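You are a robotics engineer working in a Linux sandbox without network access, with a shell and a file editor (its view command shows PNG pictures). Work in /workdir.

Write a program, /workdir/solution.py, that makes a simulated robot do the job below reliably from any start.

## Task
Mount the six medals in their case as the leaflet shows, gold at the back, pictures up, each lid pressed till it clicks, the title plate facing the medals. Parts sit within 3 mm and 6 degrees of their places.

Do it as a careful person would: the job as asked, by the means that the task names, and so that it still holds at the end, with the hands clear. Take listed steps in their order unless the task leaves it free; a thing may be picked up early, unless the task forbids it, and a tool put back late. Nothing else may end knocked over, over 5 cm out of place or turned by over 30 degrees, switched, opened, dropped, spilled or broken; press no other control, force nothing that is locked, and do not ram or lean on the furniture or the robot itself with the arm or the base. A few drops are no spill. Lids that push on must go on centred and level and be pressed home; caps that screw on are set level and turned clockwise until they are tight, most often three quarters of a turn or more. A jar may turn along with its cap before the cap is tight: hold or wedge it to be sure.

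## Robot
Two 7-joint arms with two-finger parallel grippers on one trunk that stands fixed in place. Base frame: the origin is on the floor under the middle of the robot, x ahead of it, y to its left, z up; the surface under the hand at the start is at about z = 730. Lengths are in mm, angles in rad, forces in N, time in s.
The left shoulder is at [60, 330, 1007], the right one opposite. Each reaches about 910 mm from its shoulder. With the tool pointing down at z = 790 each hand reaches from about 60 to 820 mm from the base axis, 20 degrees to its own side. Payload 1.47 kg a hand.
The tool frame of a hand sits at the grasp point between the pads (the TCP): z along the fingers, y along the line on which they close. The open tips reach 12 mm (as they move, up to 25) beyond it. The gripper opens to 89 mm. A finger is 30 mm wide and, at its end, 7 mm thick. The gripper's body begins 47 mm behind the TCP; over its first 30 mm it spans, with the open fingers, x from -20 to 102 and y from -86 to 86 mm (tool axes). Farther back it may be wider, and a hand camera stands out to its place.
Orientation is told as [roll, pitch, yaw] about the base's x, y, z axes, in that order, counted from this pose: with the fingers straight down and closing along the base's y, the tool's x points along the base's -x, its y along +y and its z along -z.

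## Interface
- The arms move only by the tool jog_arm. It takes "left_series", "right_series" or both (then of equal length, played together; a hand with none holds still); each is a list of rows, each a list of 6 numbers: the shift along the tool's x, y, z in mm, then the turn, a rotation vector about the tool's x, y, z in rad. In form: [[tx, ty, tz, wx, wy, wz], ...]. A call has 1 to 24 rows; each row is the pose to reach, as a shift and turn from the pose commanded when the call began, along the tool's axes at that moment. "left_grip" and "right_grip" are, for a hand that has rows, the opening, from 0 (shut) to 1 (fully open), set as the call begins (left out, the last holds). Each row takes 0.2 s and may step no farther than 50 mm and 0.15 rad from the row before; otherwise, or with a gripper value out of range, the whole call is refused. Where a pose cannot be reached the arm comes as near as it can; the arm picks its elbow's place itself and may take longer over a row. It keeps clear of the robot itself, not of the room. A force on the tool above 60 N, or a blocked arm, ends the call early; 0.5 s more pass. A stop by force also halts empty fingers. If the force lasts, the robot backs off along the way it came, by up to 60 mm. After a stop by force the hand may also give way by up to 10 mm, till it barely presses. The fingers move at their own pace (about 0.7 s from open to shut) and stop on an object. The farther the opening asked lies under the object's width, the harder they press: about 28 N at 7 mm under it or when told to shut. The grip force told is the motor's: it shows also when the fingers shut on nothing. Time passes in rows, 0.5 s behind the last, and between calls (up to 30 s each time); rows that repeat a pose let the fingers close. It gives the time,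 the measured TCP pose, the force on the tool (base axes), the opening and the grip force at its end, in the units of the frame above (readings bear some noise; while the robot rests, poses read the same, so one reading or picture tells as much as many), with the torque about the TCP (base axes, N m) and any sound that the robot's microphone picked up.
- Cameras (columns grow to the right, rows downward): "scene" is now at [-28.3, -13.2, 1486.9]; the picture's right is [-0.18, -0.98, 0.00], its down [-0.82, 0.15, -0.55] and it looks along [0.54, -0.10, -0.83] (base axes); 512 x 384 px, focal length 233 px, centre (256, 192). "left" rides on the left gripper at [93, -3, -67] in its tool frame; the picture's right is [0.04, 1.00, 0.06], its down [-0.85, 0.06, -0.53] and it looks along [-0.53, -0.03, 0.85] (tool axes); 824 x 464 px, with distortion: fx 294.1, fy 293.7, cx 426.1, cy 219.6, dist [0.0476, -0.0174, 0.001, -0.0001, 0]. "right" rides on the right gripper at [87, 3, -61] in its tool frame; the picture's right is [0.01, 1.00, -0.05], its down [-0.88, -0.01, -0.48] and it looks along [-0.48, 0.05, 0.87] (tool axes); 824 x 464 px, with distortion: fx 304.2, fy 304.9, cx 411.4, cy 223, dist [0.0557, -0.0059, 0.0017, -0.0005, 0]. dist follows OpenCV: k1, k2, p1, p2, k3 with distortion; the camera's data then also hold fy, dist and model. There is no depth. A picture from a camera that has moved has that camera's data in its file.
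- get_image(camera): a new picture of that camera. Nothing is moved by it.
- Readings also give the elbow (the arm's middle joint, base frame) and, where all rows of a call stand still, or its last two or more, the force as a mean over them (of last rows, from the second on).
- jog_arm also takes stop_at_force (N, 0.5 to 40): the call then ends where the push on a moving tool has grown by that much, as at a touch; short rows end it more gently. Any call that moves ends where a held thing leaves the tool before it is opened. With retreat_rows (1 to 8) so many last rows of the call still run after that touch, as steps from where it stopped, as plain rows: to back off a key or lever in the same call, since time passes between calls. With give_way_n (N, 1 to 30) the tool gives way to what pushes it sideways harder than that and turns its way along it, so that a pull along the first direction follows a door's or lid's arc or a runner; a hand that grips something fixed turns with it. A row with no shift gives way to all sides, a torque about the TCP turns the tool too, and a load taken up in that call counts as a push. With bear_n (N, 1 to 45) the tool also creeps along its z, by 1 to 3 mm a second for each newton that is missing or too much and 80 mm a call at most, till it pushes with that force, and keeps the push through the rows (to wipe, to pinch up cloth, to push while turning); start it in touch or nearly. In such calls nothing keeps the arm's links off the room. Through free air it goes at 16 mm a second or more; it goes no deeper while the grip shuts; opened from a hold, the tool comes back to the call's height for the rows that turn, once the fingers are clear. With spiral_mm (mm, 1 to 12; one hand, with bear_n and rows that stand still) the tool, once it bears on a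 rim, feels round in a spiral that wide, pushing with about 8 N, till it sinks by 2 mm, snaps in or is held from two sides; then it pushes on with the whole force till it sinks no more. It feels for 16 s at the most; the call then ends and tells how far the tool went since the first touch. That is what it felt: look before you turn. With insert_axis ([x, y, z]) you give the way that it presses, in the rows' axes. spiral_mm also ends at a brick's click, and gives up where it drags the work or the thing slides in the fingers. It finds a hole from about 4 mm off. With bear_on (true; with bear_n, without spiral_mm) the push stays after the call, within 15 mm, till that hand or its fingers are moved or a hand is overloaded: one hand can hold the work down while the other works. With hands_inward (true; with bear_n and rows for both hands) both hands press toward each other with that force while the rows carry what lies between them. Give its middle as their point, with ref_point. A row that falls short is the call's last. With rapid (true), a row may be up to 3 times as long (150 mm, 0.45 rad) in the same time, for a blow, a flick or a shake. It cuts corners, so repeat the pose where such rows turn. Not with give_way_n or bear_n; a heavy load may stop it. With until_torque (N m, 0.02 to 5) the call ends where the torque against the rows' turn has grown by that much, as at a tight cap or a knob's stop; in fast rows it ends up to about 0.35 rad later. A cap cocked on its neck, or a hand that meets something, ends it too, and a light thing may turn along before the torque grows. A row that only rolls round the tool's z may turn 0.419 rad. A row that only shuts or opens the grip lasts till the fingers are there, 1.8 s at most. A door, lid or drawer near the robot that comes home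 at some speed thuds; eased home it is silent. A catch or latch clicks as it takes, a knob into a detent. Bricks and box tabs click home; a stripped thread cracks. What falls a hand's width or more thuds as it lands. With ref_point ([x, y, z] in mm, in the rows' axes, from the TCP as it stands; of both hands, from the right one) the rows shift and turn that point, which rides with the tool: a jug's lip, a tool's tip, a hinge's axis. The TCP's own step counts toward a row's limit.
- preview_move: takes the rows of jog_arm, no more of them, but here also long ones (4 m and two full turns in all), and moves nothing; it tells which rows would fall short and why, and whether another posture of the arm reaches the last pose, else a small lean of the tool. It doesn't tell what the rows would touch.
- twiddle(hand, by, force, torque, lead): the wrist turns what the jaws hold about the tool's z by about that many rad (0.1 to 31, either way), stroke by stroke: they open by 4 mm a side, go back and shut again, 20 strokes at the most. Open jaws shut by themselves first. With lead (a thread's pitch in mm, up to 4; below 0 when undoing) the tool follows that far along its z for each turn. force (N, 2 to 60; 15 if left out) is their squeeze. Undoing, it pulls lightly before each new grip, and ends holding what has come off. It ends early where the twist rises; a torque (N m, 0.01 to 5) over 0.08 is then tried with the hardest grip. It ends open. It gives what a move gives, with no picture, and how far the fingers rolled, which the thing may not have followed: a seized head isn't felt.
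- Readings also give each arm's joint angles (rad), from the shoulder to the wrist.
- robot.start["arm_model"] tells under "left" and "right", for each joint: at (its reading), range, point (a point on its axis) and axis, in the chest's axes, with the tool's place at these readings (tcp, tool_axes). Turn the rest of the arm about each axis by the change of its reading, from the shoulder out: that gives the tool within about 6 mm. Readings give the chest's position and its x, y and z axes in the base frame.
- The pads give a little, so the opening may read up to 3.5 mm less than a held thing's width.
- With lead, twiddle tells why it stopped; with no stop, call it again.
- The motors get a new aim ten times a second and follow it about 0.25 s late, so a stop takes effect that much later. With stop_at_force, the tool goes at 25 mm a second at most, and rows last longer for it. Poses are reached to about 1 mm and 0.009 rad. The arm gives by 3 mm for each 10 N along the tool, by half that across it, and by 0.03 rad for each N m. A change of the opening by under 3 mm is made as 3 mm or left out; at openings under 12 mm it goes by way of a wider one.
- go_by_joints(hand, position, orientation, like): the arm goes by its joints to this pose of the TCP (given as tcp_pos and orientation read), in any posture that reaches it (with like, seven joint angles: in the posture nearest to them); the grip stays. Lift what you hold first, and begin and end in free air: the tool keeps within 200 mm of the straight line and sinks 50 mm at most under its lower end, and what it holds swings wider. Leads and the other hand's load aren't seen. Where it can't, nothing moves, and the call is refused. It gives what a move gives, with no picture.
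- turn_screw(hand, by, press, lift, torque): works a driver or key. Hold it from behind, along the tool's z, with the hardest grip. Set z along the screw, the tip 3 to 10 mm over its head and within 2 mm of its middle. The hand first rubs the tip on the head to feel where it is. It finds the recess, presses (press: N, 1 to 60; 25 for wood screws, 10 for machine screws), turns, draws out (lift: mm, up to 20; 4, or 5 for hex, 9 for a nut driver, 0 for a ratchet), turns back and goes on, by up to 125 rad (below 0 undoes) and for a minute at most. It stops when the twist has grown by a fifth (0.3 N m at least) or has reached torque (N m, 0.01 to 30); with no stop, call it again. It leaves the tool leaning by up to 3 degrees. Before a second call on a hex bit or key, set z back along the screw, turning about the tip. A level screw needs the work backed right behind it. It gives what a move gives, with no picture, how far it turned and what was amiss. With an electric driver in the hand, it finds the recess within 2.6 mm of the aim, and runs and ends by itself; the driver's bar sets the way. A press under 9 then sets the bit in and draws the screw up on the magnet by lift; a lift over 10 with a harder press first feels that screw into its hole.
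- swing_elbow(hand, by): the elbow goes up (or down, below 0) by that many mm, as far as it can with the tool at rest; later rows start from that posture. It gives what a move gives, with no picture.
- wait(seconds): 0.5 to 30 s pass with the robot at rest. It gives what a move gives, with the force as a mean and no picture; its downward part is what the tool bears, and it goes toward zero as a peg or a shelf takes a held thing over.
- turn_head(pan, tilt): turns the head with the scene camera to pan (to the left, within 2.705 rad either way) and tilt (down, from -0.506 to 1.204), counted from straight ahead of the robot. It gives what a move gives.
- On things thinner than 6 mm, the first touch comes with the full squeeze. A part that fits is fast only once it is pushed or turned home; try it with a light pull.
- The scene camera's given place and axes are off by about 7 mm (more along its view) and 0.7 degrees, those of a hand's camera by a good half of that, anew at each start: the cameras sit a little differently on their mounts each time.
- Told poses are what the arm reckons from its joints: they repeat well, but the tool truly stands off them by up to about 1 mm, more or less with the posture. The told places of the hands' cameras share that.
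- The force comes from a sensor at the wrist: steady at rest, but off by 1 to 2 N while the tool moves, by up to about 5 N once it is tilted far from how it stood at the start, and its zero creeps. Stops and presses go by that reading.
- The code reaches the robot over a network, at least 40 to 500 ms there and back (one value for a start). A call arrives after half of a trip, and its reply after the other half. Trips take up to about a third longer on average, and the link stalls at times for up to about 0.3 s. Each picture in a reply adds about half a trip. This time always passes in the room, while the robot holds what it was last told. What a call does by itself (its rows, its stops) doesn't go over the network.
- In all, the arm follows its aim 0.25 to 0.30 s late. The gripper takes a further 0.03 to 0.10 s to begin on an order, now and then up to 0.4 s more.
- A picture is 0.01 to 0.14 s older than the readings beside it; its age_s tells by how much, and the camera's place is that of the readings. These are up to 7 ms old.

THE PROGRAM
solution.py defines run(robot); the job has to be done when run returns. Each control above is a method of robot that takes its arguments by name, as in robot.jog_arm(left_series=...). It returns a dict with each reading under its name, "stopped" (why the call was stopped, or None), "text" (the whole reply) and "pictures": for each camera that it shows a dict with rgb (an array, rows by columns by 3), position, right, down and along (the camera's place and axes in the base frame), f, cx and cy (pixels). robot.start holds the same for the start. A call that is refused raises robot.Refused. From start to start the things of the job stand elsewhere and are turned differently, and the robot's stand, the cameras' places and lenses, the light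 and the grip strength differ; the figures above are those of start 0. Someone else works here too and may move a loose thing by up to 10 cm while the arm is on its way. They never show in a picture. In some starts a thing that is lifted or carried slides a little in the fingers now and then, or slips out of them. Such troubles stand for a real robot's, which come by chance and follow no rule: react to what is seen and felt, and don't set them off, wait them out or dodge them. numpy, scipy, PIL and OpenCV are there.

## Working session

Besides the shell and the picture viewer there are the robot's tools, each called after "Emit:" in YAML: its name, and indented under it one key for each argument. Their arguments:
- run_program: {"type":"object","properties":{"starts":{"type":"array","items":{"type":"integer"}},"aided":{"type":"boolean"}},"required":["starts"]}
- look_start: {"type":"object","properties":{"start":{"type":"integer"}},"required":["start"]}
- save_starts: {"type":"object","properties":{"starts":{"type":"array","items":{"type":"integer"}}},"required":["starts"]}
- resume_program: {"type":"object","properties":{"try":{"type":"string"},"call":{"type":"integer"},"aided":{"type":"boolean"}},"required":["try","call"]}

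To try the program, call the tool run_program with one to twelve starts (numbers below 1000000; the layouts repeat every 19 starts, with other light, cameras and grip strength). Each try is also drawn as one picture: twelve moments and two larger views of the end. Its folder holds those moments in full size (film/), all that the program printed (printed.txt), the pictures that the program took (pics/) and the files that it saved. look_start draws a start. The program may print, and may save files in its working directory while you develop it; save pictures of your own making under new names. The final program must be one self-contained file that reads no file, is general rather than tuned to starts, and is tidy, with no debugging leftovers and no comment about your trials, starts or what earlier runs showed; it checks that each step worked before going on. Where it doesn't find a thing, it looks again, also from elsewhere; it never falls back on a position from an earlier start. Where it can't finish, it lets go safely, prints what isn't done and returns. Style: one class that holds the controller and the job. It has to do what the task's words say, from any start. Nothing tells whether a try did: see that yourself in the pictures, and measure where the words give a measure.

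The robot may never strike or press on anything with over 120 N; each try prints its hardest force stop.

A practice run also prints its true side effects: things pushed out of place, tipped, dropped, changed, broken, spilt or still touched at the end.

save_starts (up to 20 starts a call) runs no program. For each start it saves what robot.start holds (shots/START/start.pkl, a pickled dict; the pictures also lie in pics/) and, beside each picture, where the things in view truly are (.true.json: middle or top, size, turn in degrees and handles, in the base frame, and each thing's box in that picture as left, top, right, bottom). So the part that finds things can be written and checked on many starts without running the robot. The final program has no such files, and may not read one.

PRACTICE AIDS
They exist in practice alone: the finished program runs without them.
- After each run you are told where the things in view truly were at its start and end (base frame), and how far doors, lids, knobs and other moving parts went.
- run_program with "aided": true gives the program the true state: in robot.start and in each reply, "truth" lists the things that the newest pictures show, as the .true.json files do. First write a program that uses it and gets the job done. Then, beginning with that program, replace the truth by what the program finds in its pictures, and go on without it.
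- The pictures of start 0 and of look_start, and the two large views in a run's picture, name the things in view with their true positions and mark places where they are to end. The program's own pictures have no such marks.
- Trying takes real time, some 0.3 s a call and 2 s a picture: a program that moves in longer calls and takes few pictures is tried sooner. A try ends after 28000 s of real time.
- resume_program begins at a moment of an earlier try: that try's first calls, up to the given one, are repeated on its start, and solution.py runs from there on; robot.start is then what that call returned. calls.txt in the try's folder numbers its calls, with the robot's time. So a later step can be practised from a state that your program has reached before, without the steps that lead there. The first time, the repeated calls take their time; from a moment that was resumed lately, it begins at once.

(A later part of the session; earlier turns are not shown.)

```bash
cd /workdir && ls -la . dev runs && cat dev/p1_vision.py
```

```text
.:
total 36
drwxr-xr-x  7 agent agent 4096 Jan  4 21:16 .
drwxr-xr-x 22 root  root  4096 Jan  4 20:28 ..
drwxr-xr-x  2 agent agent 4096 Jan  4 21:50 dev
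drwxr-xr-x  2 agent agent 4096 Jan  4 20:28 pics
drwxr-xr-x  8 agent agent 4096 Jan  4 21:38 runs
drwxr-xr-x 22 agent agent 4096 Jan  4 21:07 shots
-rw-r--r--  1 agent agent 4349 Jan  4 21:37 solution.py
drwxr-xr-x  3 agent agent 4096 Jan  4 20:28 start0

dev:
total 5480
drwxr-xr-x 2 agent agent    4096 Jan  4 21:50 .
drwxr-xr-x 7 agent agent    4096 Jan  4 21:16 ..
-rw-r--r-- 1 agent agent    4481 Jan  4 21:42 ba.py
-rw-r--r-- 1 agent agent    2735 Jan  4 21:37 base.py
-rw-r--r-- 1 agent agent    3645 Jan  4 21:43 cal_005_start1.pkl
-rw-r--r-- 1 agent agent    3645 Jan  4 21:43 cal_005_start16.pkl
-rw-r--r-- 1 agent agent    3645 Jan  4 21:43 cal_005_start9.pkl
-rw-r--r-- 1 agent agent    2186 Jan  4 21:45 dims.py
-rw-r--r-- 1 agent agent 2033312 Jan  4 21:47 faces.pkl
-rw-r--r-- 1 agent agent    1110 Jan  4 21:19 geo.py
-rw-r--r-- 1 agent agent    1947 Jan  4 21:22 kin.py
-rw-r--r-- 1 agent agent 1156863 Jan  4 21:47 m.png
-rw-r--r-- 1 agent agent 2317966 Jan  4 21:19 m1.png
-rw-r--r-- 1 agent agent     618 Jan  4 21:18 mont.py
-rw-r--r-- 1 agent agent   17637 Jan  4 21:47 p1_vision.py
-rw-r--r-- 1 agent agent    2403 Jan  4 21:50 pictures.txt
-rw-r--r-- 1 agent agent    1470 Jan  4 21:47 t1.py
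-rw-r--r-- 1 agent agent     962 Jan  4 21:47 t2.py
-rw-r--r-- 1 agent agent    1565 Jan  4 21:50 t3.py
-rw-r--r-- 1 agent agent     828 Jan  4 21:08 truth.py
-rw-r--r-- 1 agent agent     690 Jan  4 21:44 zoom.py

runs:
total 32
drwxr-xr-x 8 agent agent 4096 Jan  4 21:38 .
drwxr-xr-x 7 agent agent 4096 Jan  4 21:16 ..
drwxr-xr-x 4 agent agent 4096 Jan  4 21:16 002_start0
drwxr-xr-x 4 agent agent 4096 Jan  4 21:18 003_start0
drwxr-xr-x 4 agent agent 4096 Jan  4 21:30 004_start0
drwxr-xr-x 4 agent agent 4096 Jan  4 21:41 005_start1
drwxr-xr-x 4 agent agent 4096 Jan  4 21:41 005_start16
drwxr-xr-x 4 agent agent 4096 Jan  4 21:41 005_start9
"""Mounts six medals in their case: capsules, gold, silver, lids, title plate.

Lengths are in mm and angles in rad. The set's measures are given for scale 1;
the scale itself, all heights and the cameras' errors are measured in each run.
"""
from itertools import product
from types import SimpleNamespace

import cv2
import numpy as np
from scipy.ndimage import gaussian_filter1d, maximum_filter
from scipy.optimize import least_squares
from scipy.spatial.transform import Rotation

# The robot.
SIDE = {"left": 1, "right": -1}
FINGERS_DOWN = np.diag([-1.0, 1.0, -1.0])
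UP = np.array([0.0, 0.0, 1.0])
FULL_OPENING = 88.8
FINGER_HALF_WIDTH = 15.5

# The case. Its frame lies in the middle of its top, x toward the slot.
CASE_HALF = np.array([90.0, 120.0])
CASE_HEIGHT = 17.3
HOLE_DEPTH = 4.8
HOLE_X = {"gold": 25.15, "silver": -48.35}
HOLE_Y = (75.4, -3.93, -77.44)
HOLE_RADIUS = (27.21, 23.37, 19.54)
SLOT = np.array([76.0, 0.0, 11.5])
SLOT_HALF = np.array([2.3, 48.5])
BLOCK_HALF = np.array([8.6, 55.5])

# The parts; sizes are counted from large to small.
SIZES = ("large", "medium", "small")
METALS = ("gold", "silver")
CAPSULE_RADIUS = (26.9, 23.05, 19.2)
MEDAL_RADIUS = (21.15, 17.3, 13.45)
HEIGHT = {"capsule": 12.5, "lid": 7.8, "gold": 3.85, "silver": 3.85}
SHOULDER_HEIGHT = 7.7
PEDESTAL_HEIGHT = 8.6
PLATE_HALF = np.array([1.92, 48.1, 17.3])


# ---------------------------------------------------------------- geometry

def unit(v):
    return v / np.maximum(np.linalg.norm(v, axis=-1, keepdims=True), 1e-9)


def wrapped(angle):
    return (angle + np.pi) % (2 * np.pi) - np.pi


def turned(vector):
    return cv2.Rodrigues(np.array(vector, float))[0]


def about_z(angle):
    return turned([0.0, 0.0, angle])


def tool_axes(yaw, pitch=0.0, roll=0.0):
    return Rotation.from_euler("xyz", [roll, pitch, yaw]).as_matrix() @ FINGERS_DOWN


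def tip_length(opening):
    """How far the finger tips reach beyond the TCP; they swing on links."""
    return np.sqrt(55.0 ** 2 - (opening / 2 - 9.2) ** 2) - 29.7


def box(low, high):
    return np.array(list(product(*zip(low, high))), float)


def ring(count):
    """Radial and tangential unit vectors round the z axis."""
    a = (np.arange(count) + 0.5) * 2 * np.pi / count
    return np.c_[np.cos(a), np.sin(a), 0 * a], np.c_[-np.sin(a), np.cos(a), 0 * a]


def rectangle(half, spacing):
    """Points, tangents and outward normals along a level rectangle."""
    rows = []
    for out in np.array([[1.0, 0, 0], [0, 1.0, 0], [-1.0, 0, 0], [0, -1.0, 0]]):
        along = np.cross(UP, out)
        depth, length = abs(out[:2]) @ half, abs(along[:2]) @ half
        for t in np.linspace(1.5 - length, length - 1.5, max(3, int(2 * length / spacing))):
            rows.append((out * depth + along * t, along, out))
    return tuple(np.array(rows).transpose(1, 0, 2))


# ----------------------------------------------------------------- cameras

def make_view(picture):
    u, _, vt = np.linalg.svd([picture["right"], picture["down"], picture["along"]])
    rgb = np.asarray(picture["rgb"], np.float32)
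    return SimpleNamespace(
        rgb=rgb, eye=np.array(picture["position"], float), axes=u @ vt,
        focal=np.array([picture["f"], picture.get("fy", picture["f"])]),
        centre=np.array([picture["cx"], picture["cy"]]),
        dist=np.array(picture.get("dist", np.zeros(5)), float),
        free=np.pad(np.ones(np.subtract(rgb.shape[:2], 8), np.uint8), 4), layers={})


def corrected(view, error):
    """The view with its camera shifted and turned along its own axes."""
    return SimpleNamespace(**{**vars(view), "eye": view.eye + error[:3] @ view.axes,
                              "axes": turned(error[3:6]).T @ view.axes})


def project(view, points):
    q = (points - view.eye) @ view.axes.T
    x, y = (q[..., i] / np.maximum(q[..., 2], 1.0) for i in (0, 1))
    k1, k2, p1, p2, k3 = view.dist
    r = x * x + y * y
    near = np.minimum(r, 3.6)
    gain, fade = 1 + near * (k1 + near * (k2 + near * k3)), near / np.maximum(r, 1e-9)
    bent = [x * gain + fade * (2 * p1 * x * y + p2 * (r + 2 * x * x)),
            y * gain + fade * (2 * p2 * x * y + p1 * (r + 2 * y * y))]
    return np.stack(bent, -1) * view.focal + view.centre


def sample(image, pixels, how=cv2.INTER_LINEAR):
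    grid = np.clip(pixels, -100, 2000).astype(np.float32)
    if grid.ndim == 2:
        return cv2.remap(image, grid[None], None, how)[0]
    return cv2.remap(image, grid, None, how)


def in_sight(view, points):
    return sample(view.free, project(view, points), cv2.INTER_NEAREST) > 0


def without(view, *solids):
    """The view with all that these convex solids cover masked out."""
    free = view.free.copy()
    for corners in solids:
        hull = cv2.convexHull(np.round(project(view, corners)).astype(np.int32))
        cv2.fillConvexPoly(free, hull, 0)
        cv2.polylines(free, [hull], True, 0, 5)
    return SimpleNamespace(**{**vars(view), "free": free})


def finger_solids(opening):
    """Boxes round the pads, their backs and their links, in the tool's frame."""
    y, tip = opening / 2, tip_length(opening)
    links = np.r_[box((-17, y + 1, tip - 45), (17, y + 22, tip - 38)),
                  box((-17, 8, -50), (17, 75, -49))]
    finger = [box((-16, y, tip - 45), (16, y + 7.5, tip)),
              box((-10, y, tip - 45), (10, y + 15, tip - 1)), links]
    return [corners * [1, side, 1] for corners in finger for side in (1, -1)]


def plane_grid(origin, rows, columns, half, step):
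    """Points of a plane as a picture: `rows` points up in it, `columns` to its left."""
    a, b = (np.arange(int(h / step), -int(h / step) - 1, -1) * step for h in half)
    return origin + a[:, None, None] * rows + b[None, :, None] * columns


def level_grid(origin, half, step, yaw=0.0):
    axes = about_z(yaw)
    return plane_grid(origin, axes[:, 0], axes[:, 1], half, step)


def layer(view, name):
    """A picture in which things of this kind stand out as bright."""
    if name not in view.layers:
        r, g, b = cv2.split(view.rgb)
        recipes = {
            "case": lambda: 100 * np.log((b + 12) / (np.maximum(r, g) + 12)),
            "mat": lambda: 100 * np.log((g + 12) / (0.6 * r + 0.4 * b + 12)),
            "capsule": lambda: np.minimum(np.minimum(r, g), b),
            "lid": lambda: -60 * np.log(np.maximum(np.maximum(r, g), b) + 25),
            "gold": lambda: r - b,
            "silver": lambda: 1.1 * (r + b) - 1.6 * g,
            "plate": lambda: 100 * np.log((r + 12) / (0.5 * (g + b) + 12)),
            "light": lambda: np.log((r + g) / 2 + 8)}
        view.layers[name] = recipes[name]()
    return view.layers[name]


# ------------------------------------------------------- fitting to edges

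def find_edges(view, name, points, tangents, outward, reach):
    """Looks for edges within `reach` pixels of a model's points.

    With a layer's name it takes those where the layer falls off outward,
    without one any change of colour.
    """
    pixels = project(view, points)
    along = unit(project(view, points + 0.1 * tangents) - pixels)
    normal = np.c_[along[:, 1], -along[:, 0]]
    normal[((project(view, points + 0.1 * outward) - pixels) * normal).sum(1) < 0] *= -1
    steps = np.arange(-reach - 2.5, reach + 2.6, 0.5)
    lines = pixels[:, None] + steps[:, None] * normal[:, None]
    image = layer(view, name) if name else view.rgb
    profile = sum(sample(image, lines + k * along[:, None], cv2.INTER_CUBIC) for k in (-1, 0, 1))
    slope = gaussian_filter1d(profile, 1.3 + reach / 10, axis=1, order=1) * 2 / 3
    slope = -slope if name else np.linalg.norm(slope, axis=2)
    peaks = (slope >= np.roll(slope, 1, 1)) & (slope > np.roll(slope, -1, 1)) & (abs(steps) <= reach)
    best = (peaks * slope * np.exp(-0.5 * (steps / reach) ** 2)).argmax(1).clip(1, len(steps) - 2)
    rows = np.arange(len(points))
    a, b, c = (slope[rows, best + k] for k in (-1, 0, 1))
    offset = steps[best] + np.clip(0.25 * (a - c) / np.minimum(a - 2 * b + c, -1e-6), -0.5, 0.5)
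    found = pixels + offset[:, None] * normal
    free = sample(view.free, pixels, cv2.INTER_NEAREST) > 0
    return SimpleNamespace(pixels=found, normal=normal, offset=offset, free=free,
                           good=free & peaks[rows, best] & (b > 1.8))


def edge_errors(view, points, edges):
    good = edges.good
    return ((project(view, points[good]) - edges.pixels[good]) * edges.normal[good]).sum(1)


def fit(model, views, start, spread, stages):
    """Fits model(values, view) -> points, tangents, outward, visible to the views.

    `spread` tells how far each value may stray from `start` (0 holds it) and
    `stages` lists the layers and search widths. The result's `score` is the
    share of the visible outline that lies on an edge.
    """
    start, spread = np.array(start, float), np.array(spread, float)
    values, loose = start.copy(), np.flatnonzero(spread)

    def observe(name, reach):
        found = []
        for view in views:
            *outline, visible = model(values, view)
            edges = find_edges(view, name, *outline, reach)
            edges.good &= visible
            edges.free &= visible
            found.append(edges)
        return found

    def errors(at):
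        return np.concatenate([edge_errors(v, model(at, v)[0], e) for v, e in zip(views, seen)])

    for name, reach in stages:
        seen = observe(name, reach)
        base = errors(values)
        nudges = np.diag(spread * 1e-3)[loose]
        slopes = np.array([errors(values + nudge) - base for nudge in nudges]).T * 1e3
        strayed, step = (values - start)[loose] / spread[loose], np.zeros(len(loose))
        for width in reach * np.array([1.0, 0.6, 0.4, 0.25, 0.25]):
            weighted = slopes.T / (1 + ((base + slopes @ step) / width) ** 2) ** 2
            step = -np.linalg.solve(weighted @ slopes + np.eye(len(loose)), weighted @ base + strayed)
        values[loose] += step * spread[loose]
    seen = observe(stages[-1][0], 2.5)
    hits = sum(np.exp(-0.5 * (e.offset[e.good] / 0.8) ** 2).sum() for e in seen)
    count = sum(e.free.sum() for e in seen)
    return SimpleNamespace(values=values, score=hits / max(count, 12), edges=seen)


# ---------------------------------------------------------------- the case

def case_frame(values):
    """Origin and scaled axes from x, y, z, yaw, scale and two slants."""
    return values[:3], turned([*values[5:7], 0.0]) @ about_z(values[3]) * values[4]


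def case_model(filled=()):
    """The edges of the case's blue top; `filled` names holes that hold a capsule."""
    radial, tangent = ring(48)
    pieces = [(*rectangle(CASE_HALF, 4.0), "border")]
    for metal, size in product(METALS, range(3)):
        rim = [HOLE_X[metal], HOLE_Y[size], 0.0] + HOLE_RADIUS[size] * radial
        pieces.append((rim, tangent, -radial, "filled" if (metal, size) in filled else "empty"))
    points, tangents, outward = (np.vstack([piece[i] for piece in pieces]) for i in range(3))
    role = np.concatenate([[piece[3]] * len(piece[0]) for piece in pieces])
    border, empty = role == "border", role == "empty"
    behind_block = (points[:, 0] > SLOT[0]) & (abs(points[:, 1]) < BLOCK_HALF[1] + 12)

    def model(values, view):
        origin, axes = case_frame(values)
        placed, out = points @ axes.T + origin, outward @ axes.T
        facing = (unit(view.eye - placed) * out).sum(1)
        placed[border & (facing > 0)] -= HOLE_DEPTH * axes[:, 2]
        return placed, tangents @ axes.T, out, (border | empty | (facing < -0.3)) & ~behind_block
    return model


def fit_case(view, start, spread, filled=(), reaches=(8, 4)):
    stages = [("case", reach) for reach in reaches] + [(None, 2), (None, 1.5)]
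    return fit(case_model(filled), [view], start, spread, stages)


def search_case(view, near, half, scales):
    """Finds the blue top with its six holes on the level plane through `near`."""
    step = 2.5
    grid = level_grid(np.array(near, float), half, step)
    valid = in_sight(view, grid)
    blue = sample(layer(view, "case"), project(view, grid))
    if valid.sum() < 3000:
        return None
    low, high = np.percentile(blue[valid], 25), np.sort(blue[valid])[-1500]
    evidence = (np.clip((blue - low) / max(high - low, 10.0) * 4 - 2.2, -1, 1) * valid).astype(np.float32)
    patch = level_grid(np.zeros(3), (150, 165), step)
    best = (0.3, None)
    for scale, yaw in product(scales, np.arange(-0.5, 0.51, 0.04)):
        local = (patch @ about_z(yaw))[..., :2] / scale
        beyond = (abs(local) - CASE_HALF).max(-1)
        shape = np.where(beyond < 0, 1.0, -1.0) * (beyond < 15)
        for metal, size in product(METALS, range(3)):
            shape[np.linalg.norm(local - [HOLE_X[metal], HOLE_Y[size]], axis=-1) < HOLE_RADIUS[size]] = -1
        match = cv2.filter2D(evidence, -1, shape.astype(np.float32), borderType=cv2.BORDER_CONSTANT)
        score = match.max() / abs(shape).sum()
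        if score > best[0]:
            best = (score, np.r_[grid[np.unravel_index(match.argmax(), match.shape)], yaw, scale, 0, 0])
    return best[1]


# ------------------------------------------------------------- round parts

def radius_of(kind, size):
    return (MEDAL_RADIUS if kind in METALS else CAPSULE_RADIUS)[size]


def profile_of(kind, size):
    """Radius and height of each circle of a part's hull, counted from its middle."""
    r, h = radius_of(kind, size), HEIGHT[kind]
    if kind == "capsule":
        circles = [(r, 0.4), (r, SHOULDER_HEIGHT), (r - 3.4, h)]
    elif kind == "lid":
        circles = [(r - 0.1, 0.0), (r - 0.1, h - 0.4), (r - 0.5, h)]
    else:
        circles = [(r - 0.6, 0.0), (r, 0.6), (r, h - 0.6), (r - 0.6, h)]
    return np.array(circles) - [0, h / 2]


def disc_axes(values):
    """A round part's axes from its x, y, z and two slants."""
    return turned([*values[3:5], 0.0])


def disc_model(kind, size, scale):
    """The silhouette of a round part."""
    profile = profile_of(kind, size) * scale
    radial, tangent = ring(64)
    slants = np.diff(profile, axis=0)
    faces = np.r_[[[0, -1]], unit(np.c_[slants[:, 1], -slants[:, 0]]), [[0, 1]]]
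    points, below, above = (np.vstack([r * radial + z * UP for r, z in rows])
                            for rows in (profile, faces[:-1], faces[1:]))
    tangents = np.tile(tangent, (len(profile), 1))

    def model(values, view):
        axes = disc_axes(values)
        to_eye = (view.eye - values[:3]) @ axes - points
        visible = (to_eye * below).sum(1) * (to_eye * above).sum(1) < 0
        return points @ axes.T + values[:3], tangents @ axes.T, unit(points) @ axes.T, visible
    return model


def find_discs(view, origin, half, scale):
    """Lists the round things on the level plane through `origin`."""
    grid = level_grid(origin, half, 1.0)
    pixels = project(view, grid)
    valid = cv2.erode(sample(view.free, pixels, cv2.INTER_NEAREST), np.ones((3, 3))) > 0
    valid &= unit(view.eye - grid)[..., 2] > 0.5
    colour = np.log(cv2.GaussianBlur(sample(view.rgb, pixels), (0, 0), 0.8) + 15)
    across, down = (cv2.Sobel(colour, -1, *order, scale=1 / 8) for order in ((1, 0), (0, 1)))
    energy = (across ** 2 + down ** 2).sum(-1) + 0.035 ** 2
    double = [((across ** 2 - down ** 2).sum(-1) / energy * valid).astype(np.float32),
              (2 * (across * down).sum(-1) / energy * valid).astype(np.float32)]
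    radii = np.arange(11.0, 30.0) * scale
    row, column = np.mgrid[-33:34, -33:34]
    angle, rounds = 2 * np.arctan2(row, column), []
    for radius in radii:
        band = np.exp(-0.5 * ((np.hypot(row, column) - radius) / 0.7) ** 2)
        rounds.append(sum(cv2.filter2D(part, -1, band * wave(angle) / band.sum())
                          for part, wave in zip(double, (np.cos, np.sin))))
    rounds = np.array(rounds)
    best = rounds.max(0)
    peaks = np.argwhere((best == maximum_filter(best, 15)) & (best > 0.5) & valid)
    discs = []
    for i, j in sorted(peaks, key=lambda peak: -best[tuple(peak)]):
        around = rounds[:, max(i - 2, 0):i + 3, max(j - 2, 0):j + 3].max((1, 2))
        radius = radii[around > 0.8 * best[i, j]].max()
        if all(np.linalg.norm(grid[i, j] - d.centre) > 0.8 * max(radius, d.radius) for d in discs):
            kind = kind_by_looks(view, grid[i, j], radius)
            if kind:
                discs.append(SimpleNamespace(kind=kind, centre=grid[i, j].copy(), radius=radius,
                                             score=best[i, j]))
    return discs


def kind_by_looks(view, centre, radius):
    """Tells capsules, lids and medals apart by their colour and texture."""
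    grid = level_grid(centre, (radius + 10, radius + 10), 0.8)
    distance = np.linalg.norm(grid - centre, axis=-1)
    pixels, valid = project(view, grid), in_sight(view, grid)
    zones = [valid & (distance < 0.55 * radius), valid & (abs(distance - radius + 2.5) < 2),
             valid & (distance > radius + 4)]
    if min(zone.sum() for zone in zones) < 30:
        return None
    rgb, light = sample(view.rgb, pixels), sample(layer(view, "light"), pixels)
    middle, rim, ground = (np.log(np.median(rgb[zone], axis=0) + 8) for zone in zones)
    detail = cv2.GaussianBlur(light, (0, 0), 0.8) - cv2.GaussianBlur(light, (0, 0), 2.5)
    texture = detail[zones[0]].std()
    view.dbg=(middle[0]-middle[2],middle[1]-(middle[0]+middle[2])/2,rim[1]-ground[1],middle[1]-ground[1],texture)
    if middle[0] - middle[2] > 0.6 and rim[0] > ground[0] + 0.15:
        return "gold"
    if rim.max() < ground.max() - 0.15:
        return "lid"
    if middle[2] < ground[2] + 0.15:
        return None
    return "silver" if texture > 0.015 else "capsule"
```

```bash
cd /workdir && cat dev/base.py dev/geo.py dev/kin.py dev/mont.py dev/truth.py dev/t1.py; cat solution.py | tail -120; cat dev/pictures.txt
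```

```text
import numpy as np, cv2, pickle, json
from scipy.spatial.transform import Rotation as Rot
R0=np.diag([-1.,1.,-1.])
def ori(yaw=0.,pitch=0.,roll=0.):
    return Rot.from_euler('xyz',[roll,pitch,yaw]).as_matrix()@R0
class B:
    def __init__(s,robot):
        s.r=robot; s.last=robot.start; s.n=0
        s.cmd={h:s.pose(h) for h in('left','right')}
        s.cam={}
        for h in s.cmd:
            if h in robot.start['pictures']:
                s.setcam(h,robot.start['pictures'][h])
    def setcam(s,h,p):
        P,R=s.pose(h)
        s.cam[h]=(R.T@(p['position']-P),R.T@np.array([p['right'],p['down'],p['along']]).T)
    def pose(s,h):
        return np.array(s.last[h+'_tcp_pos'],float),Rot.from_euler('xyz',s.last[h+'_orientation']).as_matrix()@R0
    def move(s,h,P,R=None,step=40,grip=None,hold=0,**kw):
        P=np.array(P,float)
        while True:
            P0,Rc=s.cmd[h]
            if R is None: R=Rc
            d=Rc.T@(P-P0); w=Rot.from_matrix(Rc.T@R).as_rotvec()
            n=int(max(1,np.ceil(np.linalg.norm(d)/step),np.ceil(np.linalg.norm(w)/0.14)))
            m=min(n,24-hold)
            rows=[list(map(float,np.r_[d,w]*(i+1)/n)) for i in range(m)]
            if m==n: rows+= [rows[-1]]*hold
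            a={h+'_series':rows}; 
            if grip is not None: a[h+'_grip']=float(np.clip(grip/88.8,0,1))
            s.last=s.r.jog_arm(**a,**kw)
            if s.last['stopped'] or 'bear_n' in kw:
                s.cmd[h]=s.pose(h); print('stopped',s.last['stopped']); return s.last
            s.cmd[h]=(P0+Rc@d*m/n,Rc@Rot.from_rotvec(w*m/n).as_matrix())
            p,r=s.pose(h)
            if abs(s.last[h+'_force'][2])<2 and (np.linalg.norm(p-s.cmd[h][0])>3 or Rot.from_matrix(r.T@s.cmd[h][1]).magnitude()>.03):
                print('SHORT',p,s.cmd[h][0],[l for l in s.last['text'].split('\n') if 'short' in l]); s.cmd[h]=(p,r); return s.last
            if m==n: return s.last
    def snap(s,h,name):
        g=s.r.get_image(camera=h)
        p=dict(g['pictures'][h]); p['text']=g['text']
        if h!='scene': p['pose']=s.pose(h); p['width']=s.last[h+'_grip_width']
        p['truth']=g.get('truth')
        pickle.dump(p,open(f'{name}.pkl','wb'))
        return p
    def look(s,h,T,dist,R,name):
        c,A=s.cam[h]
        C=np.array(T)-R@A[:,2]*dist
        s.move(h,C-R@c,R)
        print(name,'cmd',np.round(s.cmd[h][0],1),'meas',s.pose(h)[0],s.last[h+'_orientation'],s.last[h+'_joint angles'],s.last['time'])
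        return s.snap(h,name)
    def st(s,h,tag=''):
        L=s.last; print(tag,'t',L['time'],'cmd',np.round(s.cmd[h][0],1),'pos',L[h+'_tcp_pos'],L[h+'_orientation'],'F',L[h+'_force'],'T',L[h+'_torque'],'w',L[h+'_grip_width'],L[h+'_gripper_force'],L['stopped'],L.get('sound'))
import numpy as np, cv2, pickle
def axes(p):
    A=np.array([p['right'],p['down'],p['along']]); U,_,V=np.linalg.svd(A); return U@V
def proj(p,X):
    q=(np.asarray(X,float)-p['position'])@axes(p).T
    z=np.maximum(q[...,2],1e-3); x=q[...,0]/z; y=q[...,1]/z
    k1,k2,p1,p2,k3=p.get('dist',np.zeros(5))
    r=np.minimum(x*x+y*y,3.2); g=1+r*(k1+r*(k2+r*k3))
    xd=x*g+2*p1*x*y+p2*(r+2*x*x); yd=y*g+p1*(r+2*y*y)+2*p2*x*y
    return np.stack([p['f']*xd+p['cx'],p.get('fy',p['f'])*yd+p['cy']],-1)
def ray(p,uv):
    K=np.array([[p['f'],0,p['cx']],[0,p.get('fy',p['f']),p['cy']],[0,0,1]])
    n=cv2.undistortPointsIter(np.array(uv,float).reshape(-1,1,2),K,np.array(p.get('dist',np.zeros(5)),float),None,None,(3,30,1e-6)).reshape(-1,2)
    return np.c_[n,np.ones(len(n))]@axes(p)
def onz(p,uv,z):
    d=ray(p,uv); return p['position']+d*((z-p['position'][2])/d[:,2])[:,None]
def ortho(p,x0,x1,y0,y1,z,res=1.):
    X,Y=np.meshgrid(np.arange(x1,x0,-res),np.arange(y1,y0,-res),indexing='ij')
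    uv=proj(p,np.stack([X,Y,X*0+z],-1)).astype(np.float32)
    return cv2.remap(p['rgb'],uv[...,0],uv[...,1],cv2.INTER_CUBIC)
import numpy as np, pickle
from scipy.spatial.transform import Rotation as Rot
from base import ori
class Arm:
    def __init__(s,start,h):
        m=start['arm_model'][h]; c=np.array(start['chest position']); A=np.array(start['chest axes']).T
        s.q0=np.array(m['at']); s.lim=np.array(m['range']); s.pt=np.array(m['point'])@A.T+c
        s.ax=np.array(m['axis'])@A.T; s.ax/=np.linalg.norm(s.ax,axis=1)[:,None]
        s.tcp=A@m['tcp']+c; s.R=A@np.array(m['tool_axes']).T
    def fk(s,q):
        R=np.eye(3); t=np.zeros(3); P=[];W=[]
        Rs=Rot.from_rotvec(s.ax*(q-s.q0)[:,None]).as_matrix()
        for i in range(7):
            P.append(R@s.pt[i]+t); W.append(R@s.ax[i])
            t=t+R@(s.pt[i]-Rs[i]@s.pt[i]); R=R@Rs[i]
        return R@s.tcp+t,R@s.R,np.array(P),np.array(W)
    def ik(s,P,R,q=None):
        q=np.array(s.q0 if q is None else q)
        for i in range(150):
            p,r,pt,w=s.fk(q)
            e=np.r_[P-p,300*Rot.from_matrix(R@r.T).as_rotvec()]
            if np.linalg.norm(e)<.2: break
            J=np.r_[np.cross(w,p-pt).T,300*w.T]
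            dq=J.T@np.linalg.solve(J@J.T+100*np.eye(6),e); dq*=min(1,.2/abs(dq).max())
            q=np.clip(q+dq,s.lim[:,0],s.lim[:,1])
        return q,np.linalg.norm(e)
if __name__=='__main__':
    st=pickle.load(open('../shots/9/start.pkl','rb'))
    for h in('left','right'):
        a=Arm(st,h); print(a.q0,a.pt.round(),a.tcp, np.linalg.norm(a.pt[3]-a.pt[0]),np.linalg.norm(a.pt[4]-a.pt[3]))
    for s in range(19):
        d=pickle.load(open(f'../shots/{s}/start.pkl','rb')); print(s,d['chest position'],d['left_tcp_pos'],d['left_joint angles'],d['right_tcp_pos'],d['right_joint angles'],d['left_orientation'][2],d['right_orientation'][2])
        for h in('left','right'):
            p=d['pictures'][h]; R=ori(d[h+'_orientation'][2]); print('     ',(R.T@(p['position']-d[h+'_tcp_pos'])).round(),(R.T@p['along']).round(2),p['f'],p['dist'],end='')
        print()
import sys,pickle,numpy as np,cv2
def load(f):
    if f.endswith('.pkl'): return pickle.load(open(f,'rb'))['rgb'][:,:,::-1]
    return cv2.imread(f)
def mont(ims,cols,out='/workdir/dev/m.png'):
    h=max(i.shape[0] for i in ims); w=max(i.shape[1] for i in ims)
    rows=(len(ims)+cols-1)//cols
    W=np.zeros((rows*h,cols*w,3),np.uint8)
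    for k,i in enumerate(ims):
        if i.ndim==2: i=cv2.cvtColor(i,cv2.COLOR_GRAY2BGR)
        W[k//cols*h:k//cols*h+i.shape[0],k%cols*w:k%cols*w+i.shape[1]]=i
    cv2.imwrite(out,W)
if __name__=='__main__':
    mont([load(f)[::-1,::-1] for f in sys.argv[2:]],int(sys.argv[1]))
import json,glob,pickle
def truth(s):
    out=[]
    for c in ('scene','left','right'):
        for t in json.load(open(f'/workdir/shots/{s}/pics/000_{c}.true.json'))['things']:
            k=t.get('centre') or t.get('top')
            if not any(o['name']==t['name'] and (o.get('centre') or o.get('top'))==k for o in out): out.append(t)
    return out
if __name__=='__main__':
    import sys
    for s in map(int,sys.argv[1:]):
        d=pickle.load(open(f'/workdir/shots/{s}/start.pkl','rb'))
        print('==',s,d['left_tcp_pos'],d['right_tcp_pos'],d['head pan, tilt'])
        for t in sorted(truth(s),key=lambda t:t['name']):
            print('  ',t['name'],t.get('centre'),t['size'],t['yaw'],t['tilt'],t['foot_top_z'],{k:v for k,v in t.items() if k not in('name','centre','size','yaw','tilt','foot_top_z','box')} or '')
from p1_vision import *
import pickle,glob,time,sys
from mont import mont
from truth import truth
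def loadv(run,n,cal=True):
    p=pickle.load(open(f'../runs/{run}/{n}.pkl','rb')); v=make_view(p)
    if n=='scene': return v
    if cal:
        q=pickle.load(open(f'cal_{run}.pkl','rb')); e=np.array([q[f'{n[0]}{i}'] for i in range(6)]); e[3:]/=100; v=corrected(v,e)
    P,R=p['pose']; return without(v,*[c@R.T+P for c in finger_solids(p['width'])])
def draw(v):
    im=v.rgb[:,:,::-1].astype(np.uint8).copy(); cv2.drawContours(im,cv2.findContours(v.free,1,1)[0],-1,(255,0,255),1); return im
if __name__=='__main__':
  ims=[]
  for run in('005_start1','005_start9','005_start16'):
    q=pickle.load(open(f'cal_{run}.pkl','rb')); s=q['b']/120
    t=time.time(); print(search_case(loadv(run,'scene'),[600,0,760],(300,350),[1.]),time.time()-t,q['x'],q['y'])
    for h,sg in SIDE.items():
        v=loadv(run,h+'_survey'); t=time.time()
        D=find_discs(v,np.array([q['x']-20,q['y']+sg*260,q['z']-9]),(230,230),s); print(time.time()-t)
        im=draw(v)
        for d in D:
            kind_by_looks(v,d.centre,d.radius)
            print('  ',d.kind,d.centre[:2].round(),round(d.radius/s),round(d.score,2),np.round(v.dbg,3))
            uv=project(v,d.centre+ring(40)[0]*d.radius); cv2.polylines(im,[uv.round().astype(np.int32)],True,(0,255,255),1); cv2.putText(im,d.kind[:3],tuple(uv[0].astype(int).tolist()),0,.5,(255,255,255),1)
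        ims.append(im)
  mont(ims,2)
import numpy as np, cv2, pickle, json
from scipy.spatial.transform import Rotation as Rot
R0=np.diag([-1.,1.,-1.])
def ori(yaw=0.,pitch=0.,roll=0.):
    return Rot.from_euler('xyz',[roll,pitch,yaw]).as_matrix()@R0
class B:
    def __init__(s,robot):
        s.r=robot; s.last=robot.start; s.n=0
        s.cmd={h:s.pose(h) for h in('left','right')}
        s.cam={}
        for h in s.cmd:
            if h in robot.start['pictures']:
                s.setcam(h,robot.start['pictures'][h])
    def setcam(s,h,p):
        P,R=s.pose(h)
        s.cam[h]=(R.T@(p['position']-P),R.T@np.array([p['right'],p['down'],p['along']]).T)
    def pose(s,h):
        return np.array(s.last[h+'_tcp_pos'],float),Rot.from_euler('xyz',s.last[h+'_orientation']).as_matrix()@R0
    def move(s,h,P,R=None,step=40,grip=None,hold=0,**kw):
        P=np.array(P,float)
        while True:
            P0,Rc=s.cmd[h]
            if R is None: R=Rc
            d=Rc.T@(P-P0); w=Rot.from_matrix(Rc.T@R).as_rotvec()
            n=int(max(1,np.ceil(np.linalg.norm(d)/step),np.ceil(np.linalg.norm(w)/0.14)))
            m=min(n,24-hold)
            rows=[list(map(float,np.r_[d,w]*(i+1)/n)) for i in range(m)]
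            if m==n: rows+= [rows[-1]]*hold
            a={h+'_series':rows}; 
            if grip is not None: a[h+'_grip']=float(np.clip(grip/88.8,0,1))
            s.last=s.r.jog_arm(**a,**kw)
            if s.last['stopped'] or 'bear_n' in kw:
                s.cmd[h]=s.pose(h); print('stopped',s.last['stopped']); return s.last
            s.cmd[h]=(P0+Rc@d*m/n,Rc@Rot.from_rotvec(w*m/n).as_matrix())
            p,r=s.pose(h)
            if abs(s.last[h+'_force'][2])<2 and (np.linalg.norm(p-s.cmd[h][0])>3 or Rot.from_matrix(r.T@s.cmd[h][1]).magnitude()>.03):
                print('SHORT',p,s.cmd[h][0],[l for l in s.last['text'].split('\n') if 'short' in l]); s.cmd[h]=(p,r); return s.last
            if m==n: return s.last
    def snap(s,h,name):
        g=s.r.get_image(camera=h)
        p=dict(g['pictures'][h]); p['text']=g['text']
        if h!='scene': p['pose']=s.pose(h); p['width']=s.last[h+'_grip_width']
        p['truth']=g.get('truth')
        pickle.dump(p,open(f'{name}.pkl','wb'))
        return p
    def look(s,h,T,dist,R,name):
        c,A=s.cam[h]
        C=np.array(T)-R@A[:,2]*dist
        s.move(h,C-R@c,R)
        print(name,'cmd',np.round(s.cmd[h][0],1),'meas',s.pose(h)[0],s.last[h+'_orientation'],s.last[h+'_joint angles'],s.last['time'])
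        return s.snap(h,name)
    def st(s,h,tag=''):
        L=s.last; print(tag,'t',L['time'],'cmd',np.round(s.cmd[h][0],1),'pos',L[h+'_tcp_pos'],L[h+'_orientation'],'F',L[h+'_force'],'T',L[h+'_torque'],'w',L[h+'_grip_width'],L[h+'_gripper_force'],L['stopped'],L.get('sound'))
def run(robot):
    b=B(robot)
    T=robot.start['truth']
    M=np.array([t['centre'] for t in T if 'medal' in t['name']]).mean(0)
    C=M+[120,0,6]; z=M[2]-10.3
    Q=[1.6,-0.8,-1.15,2.1,-0.7,1.5,-2.45]
    def park(h):
        sg=1 if h=='left' else -1
        b.last=robot.go_by_joints(hand=h,position=[420,sg*380,1020],orientation=[0,0,sg*0.3],like=Q)
        b.cmd[h]=b.pose(h); print('park',h,b.last['time'],b.last[h+'_joint angles'],b.last[h+'_elbow'])
    park('left'); park('right')
    b.snap('scene','scene')
    for h,sg in (('left',1),('right',-1)):
        b.look(h,C+[-20,sg*270,-17],330,ori(sg*0.05,0.25),h+'_survey')
        for i,(yaw,pitch,dist,dy) in enumerate(((0,0,300,0),(-0.2,0.25,190,20),(0,-0.3,170,0),(0.8,0,190,20),(1.57,0,190,20),(2.3,0.2,200,20))):
            b.look(h,C+[-15,sg*dy,0],dist,ori(sg*yaw,pitch),f'{h}_case{i}'); print(b.last[h+'_elbow'])
        b.look(h,C+[-15,0,0],190,ori(sg*1.0,0),f'{h}_case6')
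        b.move(h,C+[-10,0,60],ori(),grip=70); b.move(h,C+[-10,0,27],hold=1)
        b.move(h,C+[-10,0,10],step=1.1,stop_at_force=3); b.st(h,'touch'); b.snap(h,h+'_touch')
        b.move(h,C+[-10,0,90],grip=89)
        k=0
        for t in T:
            c=np.array(t['centre'])
            if (c[1]-C[1])*sg>100 and ('medal' in t['name'] or t['tilt'] or k<4):
                k+='medal' not in t['name']
                n=f"{h}_{t['name'].replace(' ','-')}_{T.index(t)}"
                b.look(h,c,135,ori(sg*0.1,0),n+'_a')
                b.look(h,c,150,ori(sg*0.9,-0.35),n+'_b'); print(b.last[h+'_elbow'])
        b.move(h,[450,sg*350,1000],ori(sg*.3))
        park(h)
           :-:--:                        ::::::                        ::::::
        **-:::-::---                  ::::::::::::                  ::::::::::::
      ..::::::::::::--              ....::::::::::::              ...::--:.:::::::
     :....:::::::::::--            ......::::::::::::            .....:::...:::::::
    -::*++*-::::::::::::          ::::::::::::::::::::          :::::::::...::::::::
   --::----::::::::::::::        ::::::::::::::::::::::        :::::::::.....::::::::
  ::--::..::::::::::::::::      ::::::::::::::::::::::::      :-::::::::......::::::::
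  ::::::..::::::::::::::-:      ::::::::::::::::::::::::      :::::::::--:..-:::::::::
 :::::::..:::::::::::---:::    :::::::::::::::::::::::::.    :::::::::-++-.:++-::::::::
 :::::::..::::::::------:::    :::*-:-:::::-::::::::::::.    ::::::::-++++--+++-:::::::
 :::::::..:::::::::----::::    +++#*-*-:-:+#-::::::::::..    ::::::::-++++++++++-::::::
:::::::----:::::::::::::::::  -**+++*#*+#+**+:::::::::::::  :::--:::-+++++++++++-:::::::
:::::::+##*:::::::::::::::::  -.:-++-++*#*+++-------------  :::++-::+++++++++++++-::---:
:::::::*##*:::::::::::::::::  :::-*++*++*++*+----------+--  ::-+++--++++++++++++++:-++-:
:::::::*##*:::::::::::::::::  :+:-*++#++#++#+-+---------:-  :-++++++++++++++++++++-++++-
:::::::-+++:::::::::::::::::  -+--*++*++*++*+++-++++---::-  :-++++++++++++++++++++++++++
:-*+:::....:::::::::::::-:::  ++++++++++++++++-:++++++-:.+  -+++++++++++++++++++++++++++
 ###*--...:-++++++++++++--+    +++++++-++++++-:.-+++++::.    ++++++++++++++++++++++++++
 ::::++...:+******+*****-:+    +--+++++++++++::.:+++++-+-    ++++++++++++++++++++++++++
 .-:.++....+***++++****+***    ++++++++++++++::.:+++++*##    ++++++++++++++++++++++++++
  #+.**....+****+*********      ++++++++++++-:-..-++++++      ++++++++++++++++++++++++
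  #+-**----*#*************      ********#*++-:-..:++++++      ++++++++++++++++++++**++
   #*###########*********        #**###*#*++::-..:+++++        +++*++++++++++**++***+
    ####*#######**++****          ++**++**+***#*+++-++          ++#*+++++*+++#*++*#*
     **##########++++++            +**++*++*#####*+++            +#*++++**+--#+--##
      ##*########***+*              *+++*+++*+**++++              #+---:+*:::#-.-#
        **########**                  ++*+++++++++                  .:+:+#:.:#+.
           ######                        ++++++                        :+#-.:
```

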